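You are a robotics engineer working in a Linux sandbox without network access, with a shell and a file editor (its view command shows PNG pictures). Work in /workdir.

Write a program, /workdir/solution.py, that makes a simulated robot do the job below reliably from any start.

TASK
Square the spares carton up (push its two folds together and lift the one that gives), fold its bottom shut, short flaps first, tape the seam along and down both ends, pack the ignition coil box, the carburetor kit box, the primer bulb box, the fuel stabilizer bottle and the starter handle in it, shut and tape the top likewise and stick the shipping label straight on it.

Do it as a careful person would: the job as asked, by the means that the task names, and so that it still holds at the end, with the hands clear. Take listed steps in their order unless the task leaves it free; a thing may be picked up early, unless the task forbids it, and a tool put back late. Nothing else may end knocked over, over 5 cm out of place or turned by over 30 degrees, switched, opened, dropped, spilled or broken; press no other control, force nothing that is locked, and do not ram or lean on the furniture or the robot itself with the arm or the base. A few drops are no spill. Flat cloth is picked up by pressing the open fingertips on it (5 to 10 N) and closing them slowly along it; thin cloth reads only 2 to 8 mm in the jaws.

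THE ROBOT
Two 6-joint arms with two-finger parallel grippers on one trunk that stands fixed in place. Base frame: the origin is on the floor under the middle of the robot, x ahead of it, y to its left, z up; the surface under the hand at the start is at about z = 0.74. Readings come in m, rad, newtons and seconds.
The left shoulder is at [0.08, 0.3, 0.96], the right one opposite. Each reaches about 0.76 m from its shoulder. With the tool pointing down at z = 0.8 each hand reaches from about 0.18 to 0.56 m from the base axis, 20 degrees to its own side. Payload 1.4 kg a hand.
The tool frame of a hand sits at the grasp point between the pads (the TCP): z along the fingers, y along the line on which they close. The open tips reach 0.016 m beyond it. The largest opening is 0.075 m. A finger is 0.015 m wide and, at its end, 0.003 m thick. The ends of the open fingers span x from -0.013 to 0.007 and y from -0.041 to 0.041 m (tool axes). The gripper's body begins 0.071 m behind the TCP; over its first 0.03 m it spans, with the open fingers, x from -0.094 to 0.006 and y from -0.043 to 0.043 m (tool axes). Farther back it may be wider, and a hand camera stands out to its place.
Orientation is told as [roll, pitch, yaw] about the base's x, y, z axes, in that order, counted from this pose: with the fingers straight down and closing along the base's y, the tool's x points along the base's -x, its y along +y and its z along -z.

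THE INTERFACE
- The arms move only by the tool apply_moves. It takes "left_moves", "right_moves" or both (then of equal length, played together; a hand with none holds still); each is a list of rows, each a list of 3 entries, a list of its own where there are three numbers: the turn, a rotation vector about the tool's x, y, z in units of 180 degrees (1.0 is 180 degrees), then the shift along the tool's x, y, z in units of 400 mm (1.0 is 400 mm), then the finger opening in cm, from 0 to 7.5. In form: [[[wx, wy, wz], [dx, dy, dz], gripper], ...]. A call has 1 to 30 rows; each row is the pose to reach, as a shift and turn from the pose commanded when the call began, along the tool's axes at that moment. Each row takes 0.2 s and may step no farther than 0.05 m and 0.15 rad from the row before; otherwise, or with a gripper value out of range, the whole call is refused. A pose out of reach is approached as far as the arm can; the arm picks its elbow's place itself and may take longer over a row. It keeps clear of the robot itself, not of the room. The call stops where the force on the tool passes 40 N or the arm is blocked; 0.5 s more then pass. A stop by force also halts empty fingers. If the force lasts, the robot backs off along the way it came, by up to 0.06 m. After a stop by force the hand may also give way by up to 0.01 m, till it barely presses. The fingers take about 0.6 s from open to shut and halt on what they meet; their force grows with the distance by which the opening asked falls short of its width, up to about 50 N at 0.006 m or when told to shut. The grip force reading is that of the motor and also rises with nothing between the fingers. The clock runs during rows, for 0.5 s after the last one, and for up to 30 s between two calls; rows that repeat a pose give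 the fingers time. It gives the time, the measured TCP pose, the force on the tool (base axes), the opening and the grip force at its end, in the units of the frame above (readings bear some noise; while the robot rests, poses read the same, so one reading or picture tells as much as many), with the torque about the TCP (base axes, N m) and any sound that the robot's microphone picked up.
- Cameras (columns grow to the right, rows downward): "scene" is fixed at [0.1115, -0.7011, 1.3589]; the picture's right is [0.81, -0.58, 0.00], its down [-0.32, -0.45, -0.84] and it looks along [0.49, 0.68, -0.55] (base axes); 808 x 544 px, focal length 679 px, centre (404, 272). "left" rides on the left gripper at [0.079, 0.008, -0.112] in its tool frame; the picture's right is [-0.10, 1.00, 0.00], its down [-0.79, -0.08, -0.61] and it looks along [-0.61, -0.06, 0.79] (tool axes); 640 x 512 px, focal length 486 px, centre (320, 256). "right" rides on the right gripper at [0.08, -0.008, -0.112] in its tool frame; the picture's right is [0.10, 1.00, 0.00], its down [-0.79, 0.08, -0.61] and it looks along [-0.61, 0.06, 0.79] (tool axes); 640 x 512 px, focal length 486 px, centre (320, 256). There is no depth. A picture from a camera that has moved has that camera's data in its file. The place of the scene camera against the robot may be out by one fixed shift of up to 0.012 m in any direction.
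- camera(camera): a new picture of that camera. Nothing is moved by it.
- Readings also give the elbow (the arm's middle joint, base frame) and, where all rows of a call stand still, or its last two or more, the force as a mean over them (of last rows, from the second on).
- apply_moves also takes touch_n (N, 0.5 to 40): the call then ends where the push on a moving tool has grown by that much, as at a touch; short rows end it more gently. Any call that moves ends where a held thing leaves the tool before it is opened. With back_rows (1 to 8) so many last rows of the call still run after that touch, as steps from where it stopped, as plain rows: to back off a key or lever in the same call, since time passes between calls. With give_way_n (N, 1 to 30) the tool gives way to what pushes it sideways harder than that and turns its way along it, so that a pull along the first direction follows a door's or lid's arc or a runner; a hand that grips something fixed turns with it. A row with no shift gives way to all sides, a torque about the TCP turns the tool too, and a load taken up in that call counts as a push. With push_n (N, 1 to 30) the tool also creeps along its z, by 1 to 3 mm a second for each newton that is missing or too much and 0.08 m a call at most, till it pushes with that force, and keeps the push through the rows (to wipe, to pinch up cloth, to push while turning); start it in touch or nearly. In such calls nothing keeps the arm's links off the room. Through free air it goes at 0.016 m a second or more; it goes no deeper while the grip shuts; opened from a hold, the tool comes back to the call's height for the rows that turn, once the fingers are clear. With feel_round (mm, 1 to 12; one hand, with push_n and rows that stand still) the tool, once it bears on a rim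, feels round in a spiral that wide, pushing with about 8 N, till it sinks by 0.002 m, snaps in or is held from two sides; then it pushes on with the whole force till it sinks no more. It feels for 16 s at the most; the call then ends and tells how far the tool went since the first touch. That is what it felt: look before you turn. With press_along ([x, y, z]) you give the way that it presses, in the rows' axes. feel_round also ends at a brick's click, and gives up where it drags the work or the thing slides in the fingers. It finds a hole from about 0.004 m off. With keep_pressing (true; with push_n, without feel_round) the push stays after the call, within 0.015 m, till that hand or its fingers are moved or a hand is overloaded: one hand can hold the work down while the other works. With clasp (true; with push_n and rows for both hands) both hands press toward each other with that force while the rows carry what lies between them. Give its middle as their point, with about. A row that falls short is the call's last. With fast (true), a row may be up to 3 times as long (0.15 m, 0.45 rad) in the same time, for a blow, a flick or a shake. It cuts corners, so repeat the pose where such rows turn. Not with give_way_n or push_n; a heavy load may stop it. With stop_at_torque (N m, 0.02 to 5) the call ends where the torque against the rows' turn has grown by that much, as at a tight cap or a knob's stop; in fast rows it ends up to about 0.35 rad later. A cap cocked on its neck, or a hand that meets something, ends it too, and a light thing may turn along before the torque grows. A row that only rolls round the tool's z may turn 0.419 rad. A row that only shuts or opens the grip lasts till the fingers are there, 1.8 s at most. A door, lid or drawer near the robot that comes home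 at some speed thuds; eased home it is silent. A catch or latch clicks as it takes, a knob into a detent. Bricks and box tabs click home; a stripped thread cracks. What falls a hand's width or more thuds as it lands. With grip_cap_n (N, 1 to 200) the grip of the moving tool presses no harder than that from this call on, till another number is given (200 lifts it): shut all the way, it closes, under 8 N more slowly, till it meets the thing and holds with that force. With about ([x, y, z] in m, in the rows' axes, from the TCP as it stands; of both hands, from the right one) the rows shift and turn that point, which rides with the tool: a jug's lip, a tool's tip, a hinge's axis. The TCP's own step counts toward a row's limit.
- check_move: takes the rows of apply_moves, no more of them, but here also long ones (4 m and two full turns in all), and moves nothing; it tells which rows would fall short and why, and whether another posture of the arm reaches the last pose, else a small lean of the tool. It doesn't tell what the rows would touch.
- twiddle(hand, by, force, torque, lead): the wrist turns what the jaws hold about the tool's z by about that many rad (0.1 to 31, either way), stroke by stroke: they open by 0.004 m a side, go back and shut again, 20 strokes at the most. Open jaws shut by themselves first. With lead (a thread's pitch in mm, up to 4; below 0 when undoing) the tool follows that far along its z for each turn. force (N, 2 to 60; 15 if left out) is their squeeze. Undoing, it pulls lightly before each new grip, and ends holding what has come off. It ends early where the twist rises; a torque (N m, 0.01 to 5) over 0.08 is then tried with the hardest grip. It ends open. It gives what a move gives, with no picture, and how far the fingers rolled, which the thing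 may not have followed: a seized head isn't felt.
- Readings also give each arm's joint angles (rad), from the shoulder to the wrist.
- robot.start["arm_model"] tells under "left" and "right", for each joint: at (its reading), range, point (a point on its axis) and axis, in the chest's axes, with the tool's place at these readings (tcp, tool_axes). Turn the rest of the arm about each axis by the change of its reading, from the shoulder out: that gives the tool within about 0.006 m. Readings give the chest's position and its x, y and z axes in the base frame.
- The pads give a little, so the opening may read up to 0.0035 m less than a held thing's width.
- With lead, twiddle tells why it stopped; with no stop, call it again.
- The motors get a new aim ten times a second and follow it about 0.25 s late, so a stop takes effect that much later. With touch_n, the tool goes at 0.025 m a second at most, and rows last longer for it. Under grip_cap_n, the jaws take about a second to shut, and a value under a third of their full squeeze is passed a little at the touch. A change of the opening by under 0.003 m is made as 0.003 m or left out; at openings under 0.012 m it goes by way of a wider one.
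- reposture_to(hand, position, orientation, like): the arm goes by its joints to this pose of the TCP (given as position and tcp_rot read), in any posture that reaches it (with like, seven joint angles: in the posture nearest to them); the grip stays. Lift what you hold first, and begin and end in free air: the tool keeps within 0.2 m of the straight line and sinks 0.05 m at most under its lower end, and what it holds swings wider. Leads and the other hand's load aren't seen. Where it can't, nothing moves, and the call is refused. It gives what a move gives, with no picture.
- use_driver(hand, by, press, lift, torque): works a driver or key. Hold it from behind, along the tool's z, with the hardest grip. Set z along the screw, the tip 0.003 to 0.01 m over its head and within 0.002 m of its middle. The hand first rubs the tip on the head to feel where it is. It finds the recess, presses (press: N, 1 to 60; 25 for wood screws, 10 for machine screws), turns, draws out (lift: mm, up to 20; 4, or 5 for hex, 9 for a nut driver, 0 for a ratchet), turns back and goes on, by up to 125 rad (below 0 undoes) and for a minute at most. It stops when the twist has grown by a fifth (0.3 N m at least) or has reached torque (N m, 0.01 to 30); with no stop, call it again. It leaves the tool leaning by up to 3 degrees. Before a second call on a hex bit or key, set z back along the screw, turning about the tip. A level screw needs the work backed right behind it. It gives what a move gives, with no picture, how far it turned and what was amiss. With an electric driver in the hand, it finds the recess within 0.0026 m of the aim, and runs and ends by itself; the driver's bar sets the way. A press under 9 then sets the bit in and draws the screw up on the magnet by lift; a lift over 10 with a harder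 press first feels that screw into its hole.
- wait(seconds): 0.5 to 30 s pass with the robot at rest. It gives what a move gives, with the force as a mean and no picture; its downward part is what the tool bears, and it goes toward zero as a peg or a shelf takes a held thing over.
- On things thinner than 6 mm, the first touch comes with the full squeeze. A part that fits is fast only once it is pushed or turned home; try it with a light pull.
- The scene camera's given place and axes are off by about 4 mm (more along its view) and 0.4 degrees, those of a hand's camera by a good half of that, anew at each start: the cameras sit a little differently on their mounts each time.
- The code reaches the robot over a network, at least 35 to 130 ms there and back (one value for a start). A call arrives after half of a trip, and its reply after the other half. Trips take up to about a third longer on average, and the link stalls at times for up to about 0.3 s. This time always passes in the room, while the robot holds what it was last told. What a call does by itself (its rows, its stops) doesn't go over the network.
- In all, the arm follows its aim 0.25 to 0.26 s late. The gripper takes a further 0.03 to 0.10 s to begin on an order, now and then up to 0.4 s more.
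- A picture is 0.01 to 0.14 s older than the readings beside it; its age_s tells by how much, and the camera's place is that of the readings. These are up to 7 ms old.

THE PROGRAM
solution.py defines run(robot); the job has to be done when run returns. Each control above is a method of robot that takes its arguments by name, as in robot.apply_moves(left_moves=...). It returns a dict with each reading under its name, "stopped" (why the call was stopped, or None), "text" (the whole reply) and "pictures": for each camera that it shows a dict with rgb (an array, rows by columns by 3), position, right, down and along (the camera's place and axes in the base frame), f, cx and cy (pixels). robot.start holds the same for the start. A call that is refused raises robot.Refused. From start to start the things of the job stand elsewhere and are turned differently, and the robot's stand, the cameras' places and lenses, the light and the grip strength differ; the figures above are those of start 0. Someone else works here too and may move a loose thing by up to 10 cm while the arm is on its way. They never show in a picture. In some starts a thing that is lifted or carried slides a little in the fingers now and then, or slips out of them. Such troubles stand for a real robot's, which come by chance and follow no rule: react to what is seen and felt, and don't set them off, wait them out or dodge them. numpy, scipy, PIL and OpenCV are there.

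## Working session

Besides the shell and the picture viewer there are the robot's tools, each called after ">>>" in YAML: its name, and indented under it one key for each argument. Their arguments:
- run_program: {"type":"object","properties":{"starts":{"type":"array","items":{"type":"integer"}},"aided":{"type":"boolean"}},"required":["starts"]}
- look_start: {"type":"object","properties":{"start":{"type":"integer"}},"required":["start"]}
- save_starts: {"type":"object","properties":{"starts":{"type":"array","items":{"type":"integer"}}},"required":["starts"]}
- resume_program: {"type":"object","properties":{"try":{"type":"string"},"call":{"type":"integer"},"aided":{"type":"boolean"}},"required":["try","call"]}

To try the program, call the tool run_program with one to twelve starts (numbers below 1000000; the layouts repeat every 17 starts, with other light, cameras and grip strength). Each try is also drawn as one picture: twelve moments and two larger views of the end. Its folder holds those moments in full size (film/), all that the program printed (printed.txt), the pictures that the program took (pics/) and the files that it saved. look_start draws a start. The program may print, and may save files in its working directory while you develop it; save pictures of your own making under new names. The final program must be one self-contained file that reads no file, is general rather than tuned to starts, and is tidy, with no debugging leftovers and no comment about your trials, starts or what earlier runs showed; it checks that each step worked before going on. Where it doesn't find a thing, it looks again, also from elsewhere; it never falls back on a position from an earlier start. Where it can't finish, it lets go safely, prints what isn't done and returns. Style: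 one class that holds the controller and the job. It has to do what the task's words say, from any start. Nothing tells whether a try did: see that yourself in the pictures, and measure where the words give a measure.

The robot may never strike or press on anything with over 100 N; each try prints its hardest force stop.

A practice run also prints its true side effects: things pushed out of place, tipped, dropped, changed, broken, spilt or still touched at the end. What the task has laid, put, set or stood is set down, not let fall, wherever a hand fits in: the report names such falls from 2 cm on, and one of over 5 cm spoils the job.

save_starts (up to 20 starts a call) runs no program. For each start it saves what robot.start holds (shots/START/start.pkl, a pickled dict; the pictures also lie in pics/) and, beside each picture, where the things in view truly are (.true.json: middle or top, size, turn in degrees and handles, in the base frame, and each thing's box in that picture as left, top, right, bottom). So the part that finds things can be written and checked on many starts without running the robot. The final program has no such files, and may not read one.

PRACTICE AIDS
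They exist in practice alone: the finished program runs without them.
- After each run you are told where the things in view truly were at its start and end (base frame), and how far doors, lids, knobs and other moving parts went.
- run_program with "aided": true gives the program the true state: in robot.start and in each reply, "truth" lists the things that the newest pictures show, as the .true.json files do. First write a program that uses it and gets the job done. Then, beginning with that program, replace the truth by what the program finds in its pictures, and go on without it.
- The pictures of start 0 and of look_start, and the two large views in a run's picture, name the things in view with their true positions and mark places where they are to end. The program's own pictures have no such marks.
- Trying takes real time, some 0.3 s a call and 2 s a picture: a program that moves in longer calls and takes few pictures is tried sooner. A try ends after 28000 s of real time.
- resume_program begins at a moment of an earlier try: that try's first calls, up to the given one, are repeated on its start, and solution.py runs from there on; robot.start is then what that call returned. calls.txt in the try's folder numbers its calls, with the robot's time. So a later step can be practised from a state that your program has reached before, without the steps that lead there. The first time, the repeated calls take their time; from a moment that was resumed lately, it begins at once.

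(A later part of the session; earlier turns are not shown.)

View /workdir/v/a.png

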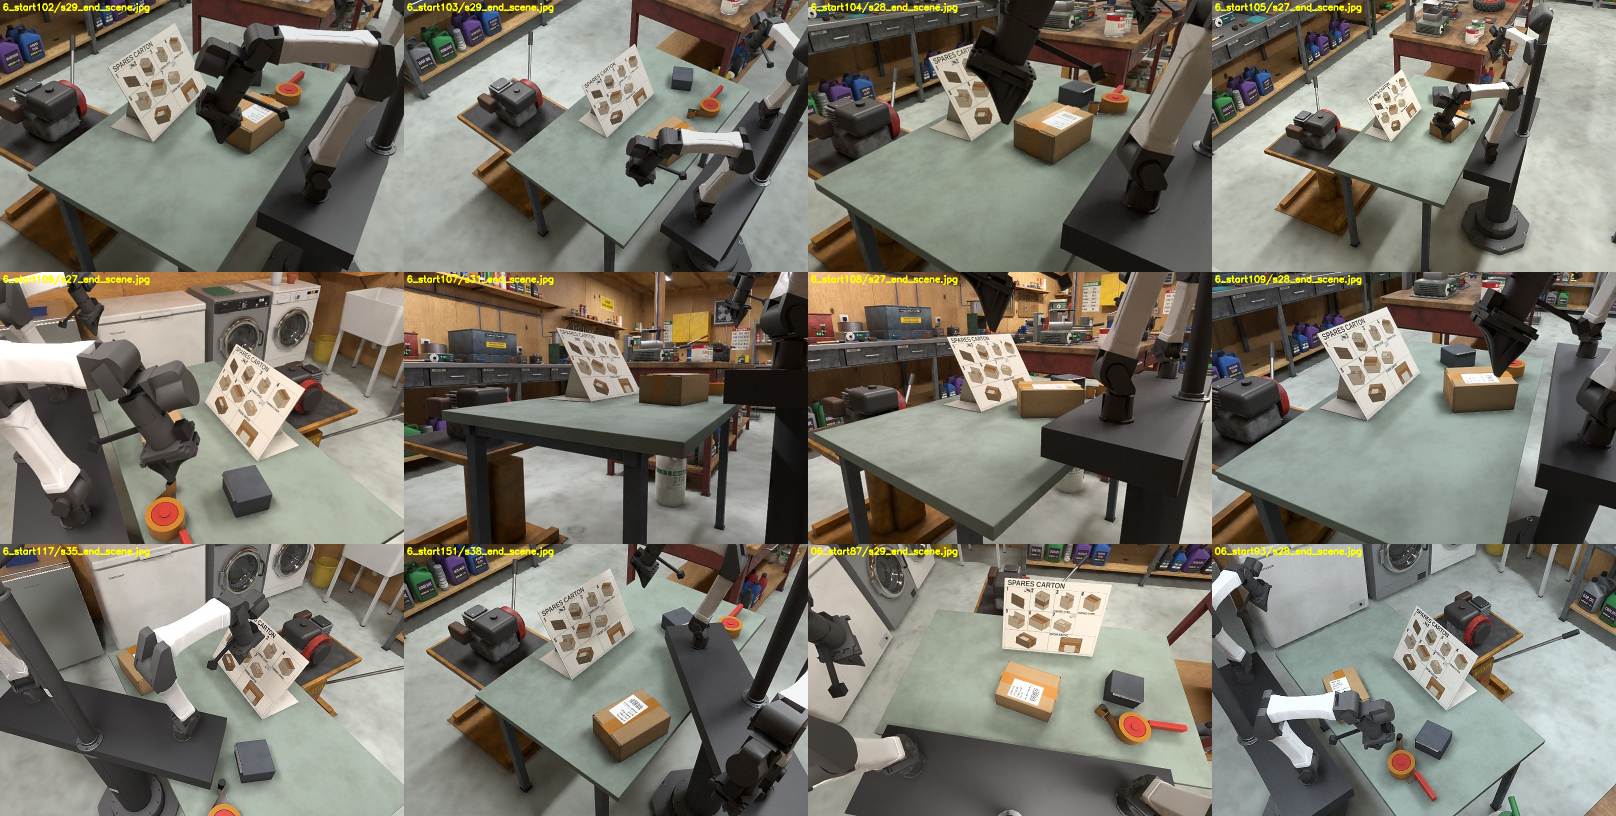

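```bash
cd /workdir; echo ---104; grep -n "MARK standing" -A28 runs/106_start104/log.txt | cut -c1-150; echo ---87; sed -n 1,22p runs/106_start87/log.txt | cut -c1-200; grep -n STOP runs/106_start87/log.txt | cut -c1-200; echo ---103; grep -n "wasn't gripped" -B7 -A10 runs/106_start103/log.txt | cut -c1-170
```

```text
---104
202:MARK standing the carton upright call 400 t 801.4 cpu 113
203-   drag plan carbure [ 0.066  -0.0074  0.    ] [ 0.132  -0.0148  0.    ] 0.4
204-   press carbure {'left': array([-0.1, -0.2, -1. ])} 1.27
205-   approach carbure -5 -3 mm 1.0 deg -> -7 -1 mm 0.1 deg dz 3 1.0 32 [np.float64(0.38), np.float64(1.0)]
206-  #408 t=814.4 l pt [0.225 0.225 0.765] e [ 8.8  3.3 -2.6] deg [ 1.2 -1.4 -0. ] F [0.0, -0.8, 1.1] w 0.0003 0.1
207-  #409 t=820.0 l pt [0.37  0.206 0.765] e [22.1 -1.4 -2.7] deg [ 1.1 -4.5  0.4] F [-0.7, -0.1, 0.4] w 0.0003 0.0
208-   find carbure #413 -8 -8 mm 1.3 deg 0.64 47 | -8 -8 mm 1.3 deg 0.64 47
209-   find carbure #417 -6 -3 mm 1.8 deg 0.88 99 | -6 -2 mm 1.7 deg 0.88 99
210-   drag plan carbure [ 0.0628 -0.0076  0.    ] [ 0.1256 -0.0153  0.    ] 0.38
211-   press carbure {'left': array([-0.1, -0.2, -1. ])} 1.27
212-   approach carbure -6 -3 mm 1.8 deg -> -6 -1 mm 1.4 deg dz 1 1.0 58 [np.float64(0.58), np.float64(1.0)]
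213-  #426 t=849.7 l pt [0.231 0.223 0.767] e [6.8 1.4 0.7] deg [ 0.3 -1.  -0. ] F [0.5, 0.5, 0.9] w 0.0003 0.0
214-  #427 t=855.3 l pt [0.37  0.205 0.766] e [20.  -1.3  0.1] deg [ 0.5 -3.6  0.5] F [0.4, 0.1, -1.1] w 0.0003 0.0
215-   find carbure #431 -8 -4 mm 1.3 deg 0.94 63 | -8 -4 mm 1.2 deg 0.94 63
216-   drag plan carbure [ 0.0632 -0.0068  0.    ] [ 0.1265 -0.0137  0.    ] 0.38
217-   press carbure {'left': array([-0.1, -0.2, -1. ])} 1.27
218-   approach carbure -8 -4 mm 1.3 deg -> -6 -2 mm 0.9 deg dz 0 1.0 57 [np.float64(0.6), np.float64(1.0)]
219-  #436 t=868.2 l pt [0.223 0.222 0.765] e [-1.1  1.  -0.9] deg [ 0.1 -0.3 -0.1] F [0.8, -0.6, 5.7] w 0.0003 0.0
220-  #437 t=873.8 l pt [0.357 0.207 0.763] e [ 6.2 -0.  -2.5] deg [ 0.2 -1.5  0.3] F [-1.1, 0.7, 1.7] w 0.0003 0.4
221-   find carbure #441 -8 -2 mm 0.4 deg 0.90 60 | -8 -2 mm 0.4 deg 0.90 60
222-   move plan carbure left 0.0 0.0 -40.0 0.024 0.0 0.0 -0.2
223-   move plan carbure left 0.0 180.0 -40.0 0.012000000000000004 0.0 0.0 -0.18
224-   move plan carbure left 0.0 180.0 -40.0 0.024 0.0 0.0 -0.2
225-   move plan carbure left 180.0 180.0 -20.0 -0.024 -10.0 -7.0 -0.12
226-   move plan carbure left 0.0 0.0 -40.0 0.012000000000000004 0.0 0.0 -0.18
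227-   move plan carbure left 0.0 0.0 -20.0 0.024 -14.0 -7.0 0.28
228-   move plan carbure left 0.0 180.0 -40.0 0.012000000000000004 0.0 0.0 -0.18
229-   move plan carbure left 180.0 180.0 -30.0 0.0 -10.0 -7.0 -0.2
230-   move plan carbure left 0.0 180.0 -40.0 0.012000000000000004 0.0 0.0 -0.18
---87
  TEXT 1 ['head pan, tilt: [0.152, 1.031]']
  TEXT 2 ['head pan, tilt: [0.152, 1.031]']
  TEXT 4 ['head pan, tilt: [0.152, 1.031]']
  TEXT 6 ['head pan, tilt: [0.152, 1.031]']
  TEXT 8 ['head pan, tilt: [0.152, 1.031]']
  TEXT 10 ['head pan, tilt: [0.152, 1.031]']
  TEXT 12 ['head pan, tilt: [0.152, 1.031]']
  TEXT 14 ['head pan, tilt: [0.152, 1.031]']
  TEXT 16 ['head pan, tilt: [0.152, 1.031]']
  TEXT 17 ['head pan, tilt: [0.152, 1.031]']
  TEXT 18 ['head pan, tilt: [0.152, 1.031]']
  TEXT 20 ['head pan, tilt: [0.152, 1.031]']
  TEXT 22 ['head pan, tilt: [0.152, 1.031]']
  TEXT 24 ['head pan, tilt: [0.152, 1.031]']
  TEXT 26 ['head pan, tilt: [0.152, 1.031]']
  TEXT 28 ['head pan, tilt: [0.152, 1.031]']
  TEXT 30 ['head pan, tilt: [0.152, 1.031]']
  TEXT 31 ['head pan, tilt: [0.152, 1.031]']
  TEXT 32 ['head pan, tilt: [0.152, 1.031]']
  TEXT 34 ['head pan, tilt: [0.152, 1.031]']
  TEXT 36 ['head pan, tilt: [0.152, 1.031]']
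  TEXT 38 ['head pan, tilt: [0.152, 1.031]']
1108:  STOP 888 ['head pan, tilt: [0.152, 1.031]', 'stopped in row 2 (right hand): the force on the tool passed its limit at 41 N (the readings are from after the stop); the commanded pose is now the 
---103
17-   drag plan carton [ -0.0832   0.0081 -14.9946] [-0.103   0.054   2.7452] 1.75
18-   press carton {'right': array([ 0.1, -0. , -1. ]), 'left': array([ 0.1, -0. , -1. ])} 1.3
19-   astray ['carburetor kit box', 'starter handle']
20-   move plan starter left 180.0 0.0 0.0 0.013 0.0 0.0 1.3
21-   move plan starter left 180.0 0.0 0.0 0.013 0.0 0.0 1.3
22-   approach starter -0 -1 mm 0.7 deg -> 2 -2 mm -0.3 deg dz 1 1.0 66 [np.float64(0.15), np.float64(0.72)]
23-   grip starter 0.0 29.1
24:Trouble: the starter handle wasn't gripped as it should be
25-    at take:1399 < transfer:1459 < bring:1620 < clear:1646 < arrange:1656 #84
26-== trouble #85 at [ 0.495 -0.022  0.746] x -87.4 z [1.   0.04 0.  ] skew 2 bot [0 ? 0 0] top [0 ? 0 0]
27-   find carton #93 -4 -1 1 mm -0.8 deg sk 3/2 0.95 234
28-   find starter #93 -3 3 mm 1.3 deg 0.77 28 | -7 7 mm 146.7 deg 0.47 29
29-   find starter #96 1 -5 mm 2.0 deg 0.84 31 | -21 8 mm 179.2 deg 0.59 41
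30-   drag plan carton [ -0.082    0.0077 -14.7554] [-0.1008  0.0533  3.2235] 0.84
31-   press carton {'right': array([ 0.1, -0. , -1. ]), 'left': array([ 0.1, -0.2, -1. ])} 1.27
32-   astray ['carburetor kit box', 'starter handle']
33-   move plan starter left 180.0 0.0 0.0 0.013 0.0 0.0 1.23
34-   move plan starter left 180.0 0.0 0.0 0.013 0.0 0.0 1.26
```

```bash
cd /workdir && cat src/f_square.py; echo ---102; grep -n "can't reach" -B14 -A6 runs/106_start102/log.txt | cut -c1-170; echo ---151; grep -n "doesn't open" -B40 runs/106_start151/log.txt | cut -c1-150
```

```text
    # ------------------------------------------------------------ squaring the carton up

    @staticmethod
    def fold_pose(carton, h, skew, gap=0.0, rise=0.0, push=ZERO):
        """The pose in which a hand's shut tips bear with their leading corner on its fold of the lying carton."""
        along = level(heading(carton.axes[:, 0]))
        tip = walls(carton)[0][0] * vec(1, 1, 0) + (TABLE + rise) * UP
        tip = tip - SIDE[h] * (LENGTH / 2 + 0.003 + gap) * along
        if h == "right":
            tip = tip + WIDTH * (along * cos(skew) + UP * sin(skew)) + 0.0015 * UP
        lean = 66 if h == "right" else np.interp(skew, [45, 95], [60, 50])
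        R = frame(SIDE[h] * along * cos(lean) - UP * sin(lean), np.cross(along, UP))
        return tip - R @ TIP, R, 0, push

    @staticmethod
    def top_pose(carton, skew, gap=0.0, force=0.0):
        """The pose in which the left hand's shut tips press on the upper wall of the lying carton."""
        along = level(heading(carton.axes[:, 0]))
        R = frame(along * cos(70) - UP * sin(70), np.cross(along, UP))
        return touching(walls(opened(carton, skew))[0][2] + (CARD / 2 + gap) * UP, UP, R), R, 0, -force * UP

    def square_worth(self, carton):
        boxes, worths = self.obstacles("carton", *SPARES)[1:], []
        for h in HANDS:
            poses = [self.fold_pose(carton, h, *stage) for stage in ((0, 0.015), (0, 0.035, 0.05), (45,), (103,), (103, 0.03, 0.03))]
            p, R, _, _ = zip(*poses + [self.top_pose(carton, *stage) for stage in ((90, 0.03), (145,))] * (h == "left"))
            worths += [self.ease(h, np.array(p), np.array(R), 0, boxes).min(), 20 * (self.on_table(p[0]) - 0.02)]
        return min(worths)

    def square(self, rise, force):
        """Pushes the right fold toward the left hand, lifts it, and bends the walls past square so that they stay."""
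        carton, off = self.carton, {h: np.zeros(3) for h in HANDS}
        along = level(heading(carton.axes[:, 0]))
        across, skew = np.cross(UP, along), carton.skew if carton.skew > 8 else 2

        def at(h, *args, **options):
            p, *rest = self.fold_pose(carton, h, *args, **options)
            return p + off[h], *rest

        def miss(h, skew):
            p, R = at(h, skew)[:2]
            return self.point(h) - p - R @ TIP

        def lift(skews, speed):
            """Takes the right fold along its arc, and tells whether it has come along."""
            ways = {"left": [], "right": []}
            for skew in skews:
                wall = along * cos(skew) + UP * sin(skew)
                push = np.interp(skew, [2, 12], [0, 2]) * np.cross(wall, across) - wall * np.interp(skew, [20, 70, 100], [force, 10, 14])
                ways["left"].append(at("left", skew, push=-along * (push @ along) - 4 * UP))
                ways["right"].append(at("right", skew, push=push))
            self.move(ways, speed=speed)
            spot = WIDTH * wall + miss("right", skew) - along * (miss("left", 0) @ along)
            off["right"] -= 0.3 * across * (spot @ across)
            print("   lift %d: r %.4f skew %.0f" % (skew, norm(spot), np.degrees(np.arctan2(spot[2], spot @ along))), self.felt("right").round(1), (1e3 * miss("left", 0)).round(1))  #D
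            return abs(np.hypot(spot @ along, spot[2]) - WIDTH) < 0.011

        self.reach({h: [at(h, skew, 0.015, 0.03)] for h in HANDS})
        self.maybe = [opened(carton, angle) for angle in (2, 22, 45, 87)]
        self.move({h: [at(h, skew, 0.012, 0.004)] for h in HANDS}, speed=0.06)
        self.move({h: [at(h, skew, 0.012, -0.005 * (h == "right"), -4 * UP * (h == "left" or skew < 8))] for h in HANDS}, speed=0.03, hold=2)
        if skew < 8:
            off["right"][2] = miss("right", 0)[2] + rise - WIDTH * sin(skew)
        self.move({"right": [at("right", skew, 0.008)]}, speed=0.03, hold=1)
        self.settle("right", within=0.001)
        self.move({"left": [(None, None, None, 3 * along - 4 * UP)], "right": [at("right", skew, -0.025)]}, speed=0.02, hold=1)
        self.rep()  #D
        for h in HANDS:
            off[h] += along * (miss(h, skew) @ along)
        steps = [([skew], 0.02)] + [(np.arange(max(a, skew), b + 1, 5), speed) for a, b, speed in (
            (5, 10, 0.015), (15, 25, 0.03), (30, 45, 0.05), (50, 70, 0.06), (75, 100, 0.05)) if b > skew]
        if abs((off["right"] - off["left"]) @ along) < 0.016 and all(lift(*step) for step in steps):
            off["right"][2] = 0.002
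            self.move({"right": [at("right", 103, push=-14 * UP)]}, speed=0.05, hold=1)
            self.trace("handover")  #D
            self.move({"left": [at("left", 100, 0.02, 0.018), at("left", 100, 0.045, 0.05)]})
            self.carton = opened(shifted(carton, off["right"] * vec(1, 1, 0)), 103.0)
            self.bend_over()
        else:
            self.move({h: [(None, None, None, ZERO), (self.aim(h)[0] - 0.03 * SIDE[h] * along + 0.02 * UP,)] for h in HANDS}, speed=0.05)

    def bend_over(self):
        """The left hand takes the leaning walls over from the right one, and presses them on till they stay square."""
        carton = self.carton
        self.travel("left", *self.top_pose(carton, 103, 0.025)[:3])
        self.move({"left": [self.top_pose(carton, 103), self.top_pose(carton, 105, 0, 10)]}, speed=0.05)
        self.trace("alone")  #D
        forces = np.interp(range(110, 146, 5), [110, 130], [13, 6])
        self.move({"left": [self.top_pose(carton, skew, 0, force) for skew, force in zip(range(110, 146, 5), forces)],
                   "right": [(*self.pose("right"), 0, ZERO), self.fold_pose(carton, "right", 103, 0.015, 0.02)]}, speed=0.05)
        self.trace("over")  #D
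        self.wait(2)
        self.move({"left": [self.top_pose(carton, skew, 0, 2) for skew in range(140, 94, -5)] + [self.top_pose(carton, 90, 0.03)]}, speed=0.05)
        self.carton = opened(carton, 87.0)

    def square_up(self):
        for rise, force in ((0.0065, 18), (0.0045, 19), (0.0075, 20), (0.002, 20)) * 2:
            if self.carton.skew > 75:
                return
            self.arrange()
            self.square(rise, force)
            self.see_carton()
        raise RuntimeError("the carton doesn't open")
---102
85-  #249 t=448.5 r pt [0.396 0.007 0.751] e [2.9 1.2 2.3] deg [ 0.1 -0.5  0.1] F [-0.8, -0.2, 7.1] w 0.0 35.0
86-  #249 t=448.5 l pt [0.393 0.185 0.748] e [ 0.8 -1.3 -0.6] deg [-0.1  0.1 -0.3] F [0.0, -0.3, 6.3] w 0.0 29.7
87-  #250 t=451.7 r pt [0.393 0.03  0.751] e [3.6 0.5 2.3] deg [ 0.6 -0.   0.2] F [-1.2, -3.2, 5.9] w 0.0 35.3
88-  #250 t=451.7 l pt [0.393 0.208 0.748] e [ 2.5 -2.2 -0.6] deg [-0.5 -0.   0.6] F [1.0, -3.0, 7.3] w 0.0 30.5
89-   find carton #256 -8 12 -1 mm 0.5 deg sk 1/2 1.00 251 | -7 12 -1 mm 0.5 deg sk 1/2 1.00 252
90-   drag plan carton [0. 0. 0.] [0. 0. 0.] -0.85
91-   astray []
92-  #268 t=478.1 l pt [0.373 0.31  0.738] e [-3.3 -1.  -1.7] deg [0.3 0.4 0. ] F [-1.5, 3.5, 4.8] w 0.0 30.6
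93-  #268 t=478.1 r pt [ 0.408 -0.045  0.742] e [-3.6 -4.8  1.3] deg [0.1 0.8 0.1] F [-0.1, -1.1, 0.3] w 0.0 35.0
94-   lift 2: r 0.1514 skew 2 [-1.8 19.9 -1.6] [-3.4 -0.6 -1.4]
95-   lift 10: r 0.1512 skew 7 [-1.7 18.5  0.3] [-3.4 -0.5 -1.5]
96-   lift 25: r 0.1516 skew 17 [-1.6 16.9 -1.1] [-3.6 -0.8 -1.5]
97-   lift 45: r 0.1522 skew 32 [-1.1 13.7 -3.6] [-3.4 -0.6 -1.1]
98-   lift 70: r 0.1549 skew 60 [-0.5 10.4 -9.5] [-3.5  1.1 -1.4]
99:Trouble: the right hand can't reach where it has to go
100-    at move:864 < lift:1719 < <genexpr>:1739 < square:1739 < square_up:1768 #273
101-== trouble #274 at [0.398 0.163 0.808] x -85.6 z [ 1.    0.08 -0.  ] skew 59 bot [0 0 0 0] top [? ? 0 0]
102-   find carton #282 -9 6 -3 mm 0.3 deg sk 15/15 0.99 264 | -9 6 -3 mm 0.3 deg sk 15/15 0.99 260
103-   drag plan carton [0. 0. 0.] [0. 0. 0.] -0.09
104-   astray []
105-  #294 t=515.8 l pt [0.378 0.329 0.738] e [ 1.1 -0.1 -1.5] deg [ 0.6 -0.3 -0.1] F [1.0, 4.1, 5.7] w 0.0 30.0
---151
130-   lift 10: r 0.1518 skew 9 [ 3.2 18.6 -0.4] [-3.3  2.1 -0. ]
131-   lift 25: r 0.1577 skew 22 [ 2.8 18.7 -3.7] [-3.7  2.4 -0.2]
132-   lift 45: r 0.1655 skew 33 [ 2.2 18.  -4.2] [-3.3  1.7 -0.2]
133-   find carton #364 12 21 -0 mm 11.6 deg sk 2/2 0.85 230 | 12 21 -0 mm 11.6 deg sk 2/2 0.85 230
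134-   drag plan carton [0. 0. 0.] [0. 0. 0.] -0.14
135-   astray []
136-  #376 t=690.1 l pt [0.419 0.11  0.74 ] e [-2.2  2.1 -0.3] deg [0.6 0.2 0.1] F [0.5, 4.5, 6.9] w 0.0 38.6
137-  #376 t=690.1 r pt [ 0.345 -0.236  0.746] e [1.4 0.5 2.7] deg [ 0.3  0.4 -0.2] F [-0.5, -0.8, 0.4] w 0.0 0.0
138-   lift 2: r 0.0452 skew 59 [ 0.7  0.1 -0.5] [-32.4 -58.3  16.1]
139-   find carton #383 13 26 2 mm 11.6 deg sk 3/2 0.83 253 | 13 26 2 mm 11.6 deg sk 3/2 0.83 253
140-   drag plan carton [0. 0. 0.] [0. 0. 0.] 0.06
141-   astray []
142-  #394 t=714.8 l pt [0.398 0.079 0.741] e [-3.3  1.6  0.5] deg [0.6 0.4 0.1] F [1.1, 4.6, 6.8] w 0.0 38.3
143-  #394 t=714.8 r pt [ 0.351 -0.271  0.748] e [ 4.1 -0.4  6.7] deg [-0.2 -0.6 -0.4] F [1.2, -0.9, 0.4] w 0.0 0.0
144-   lift 2: r 0.0461 skew 69 [-0.4  2.2 -4.6] [-25.8 -62.6  22.3]
145-   find carton #401 -6 -5 0 mm -1.0 deg sk 2/2 0.88 251 | -6 -5 0 mm -1.0 deg sk 2/2 0.88 250
146-   drag plan carton [ 0.012   0.0436 -4.0046] [ 0.024   0.0872 -8.0092] 0.86
147-   press carton {'left': array([-0.1, -0.1, -1. ]), 'right': array([ 0.1, -0. , -1. ])} 1.29
148-   astray []
149-   press carton {'left': array([-0.1, -0.1, -1. ]), 'right': array([ 0. ,  0.2, -1. ])} 1.28
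150-  #411 t=740.5 l pt [ 0.323 -0.07   0.752] e [ 0.6 -1.7  2.2] deg [-0.2 -0.4  0.1] F [-2.1, 0.9, 9.5] w 0.0 38.5
151-  #411 t=740.5 r pt [ 0.409 -0.227  0.748] e [-0.6 -0.6 -1.6] deg [-0.   0.4  0. ] F [0.0, 1.0, 5.8] w 0.0 0.0
152-  #412 t=743.7 l pt [0.359 0.02  0.751] e [ 1.  -3.7  1.7] deg [-1.   0.1 -0.3] F [-0.3, -3.9, 9.6] w 0.0 39.0
153-  #412 t=743.7 r pt [ 0.426 -0.141  0.748] e [ 3.6  2.8 -1.8] deg [ 1.3  0.2 -0.4] F [-1.6, -1.4, 2.9] w 0.0 0.0
154-   find carton #418 1 20 -1 mm -0.8 deg sk 1/2 0.95 249 | 1 20 -1 mm -0.8 deg sk 1/2 0.94 250
155-   drag plan carton [0. 0. 0.] [0. 0. 0.] -1.14
156-   astray []
157-  #430 t=768.7 l pt [0.435 0.132 0.74 ] e [-2.2  1.1 -0.4] deg [ 0.4 -0.   0.1] F [0.0, 3.6, 4.5] w 0.0 38.6
158-  #430 t=768.7 r pt [ 0.362 -0.216  0.746] e [ 1.9 -2.2  2.4] deg [-0.2 -0.4 -0.1] F [-1.2, 0.2, 1.4] w 0.0 0.0
159-   lift 2: r 0.0442 skew 86 [ 0.9  2.5 -2.7] [-40.2 -75.7  21.7]
160-   find carton #437 -2 10 2 mm 1.5 deg sk 2/2 0.82 285 | -2 10 2 mm 1.5 deg sk 2/2 0.82 285
161-   drag plan carton [0. 0. 0.] [0. 0. 0.] -0.1
162-   astray []
163-  #449 t=795.3 l pt [0.413 0.1   0.74 ] e [-2.6  0.6 -0.4] deg [0.2 0.2 0.1] F [0.1, 5.3, 6.0] w 0.0 39.5
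164-  #449 t=795.3 r pt [ 0.365 -0.251  0.738] e [ 3.9 -2.1  1. ] deg [ 0.4 -0.3  0. ] F [1.0, -0.8, -0.6] w 0.0 0.0
165-   lift 2: r 0.1509 skew 3 [ 3.  19.3 -1.1] [-3.6  2.6 -0. ]
166-   lift 10: r 0.1526 skew 10 [ 2.7 18.9 -1.1] [-3.5  2.9 -0.2]
167-   lift 25: r 0.1571 skew 22 [ 2.2 18.8 -3.8] [-3.2  2.2 -0.1]
168-   lift 45: r 0.1652 skew 33 [ 1.3 17.9 -4.2] [-2.6  1.9 -0. ]
169-   find carton #459 -2 9 2 mm 2.0 deg sk 3/2 0.75 243 | -2 9 2 mm 2.0 deg sk 3/2 0.71 243
170:Trouble: the carton doesn't open
```

```bash
cd /workdir && wc -l src/*.py && ls
```

```text
   215 src/a_geo.py
   230 src/b_things.py
   245 src/c_see.py
   383 src/d_move.py
   305 src/e_look.py
   288 src/f_arrange.py
   104 src/f_square.py
   226 src/g_job.py
   159 src/h_tape.py
   178 src/i_pack.py
    68 src/j_run.py
   114 src/z_dev.py
  2515 total
__pycache__
b.sh
b2.sh
dat.py
e1.py
e10.py
e11.py
e12.py
e12b.py
e13.py
e14.py
e14b.py
e15.py
e16.py
e17.py
e18.py
e19.py
e2.py
e20.py
e21.py
e22.py
e23.py
e24.py
e25.py
e26.py
e27.py
e28.py
e29.py
e3.py
e30.py
e31.py
e32.py
e33.py
e34.py
e35.py
e4.py
e40.py
e41.py
e42.py
e43.py
e44.py
e5.py
e6.py
e7.py
e8.py
e9.py
ed.py
f12.py
fake.py
fk.py
geo.py
kin.py
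la.sh
lay.py
lg.sh
lib.py
lt.sh
m.sh
mk.py
mont.py
p1.py
p10.py
p11.py
p12.py
p13.py
p14.py
p15.py
p16.py
p16.sh
p17.py
p18.py
p19.py
p2.py
p20.py
p21.py
p22.py
p23.py
p24.py
p25.py
p26.py
p27.py
p28.py
p29.py
p3.py
p30.py
p31.py
p32.py
p33.py
p34.py
p35.py
p36.py
p37.py
p38.py
p39.py
p4.py
p40.py
p41.py
p42.py
p43.py
p44.py
p45.py
p46.py
p47.py
p48.py
p49.py
p5.py
p50.py
p51.py
p52.py
p53.py
p54.py
p55.py
p56.py
p57.py
p58.py
p59.py
p6.py
p60.py
p7.py
p8.py
p9.py
pics
plot.py
pv.py
q1.py
q2.py
q3.py
rs.sh
runs
shots
solution.py
src
start0
sub.py
t1.py
t2.py
t3.py
t3b.py
t4.py
t5.py
t6.py
tmp
tp.py
v
vis.py
```

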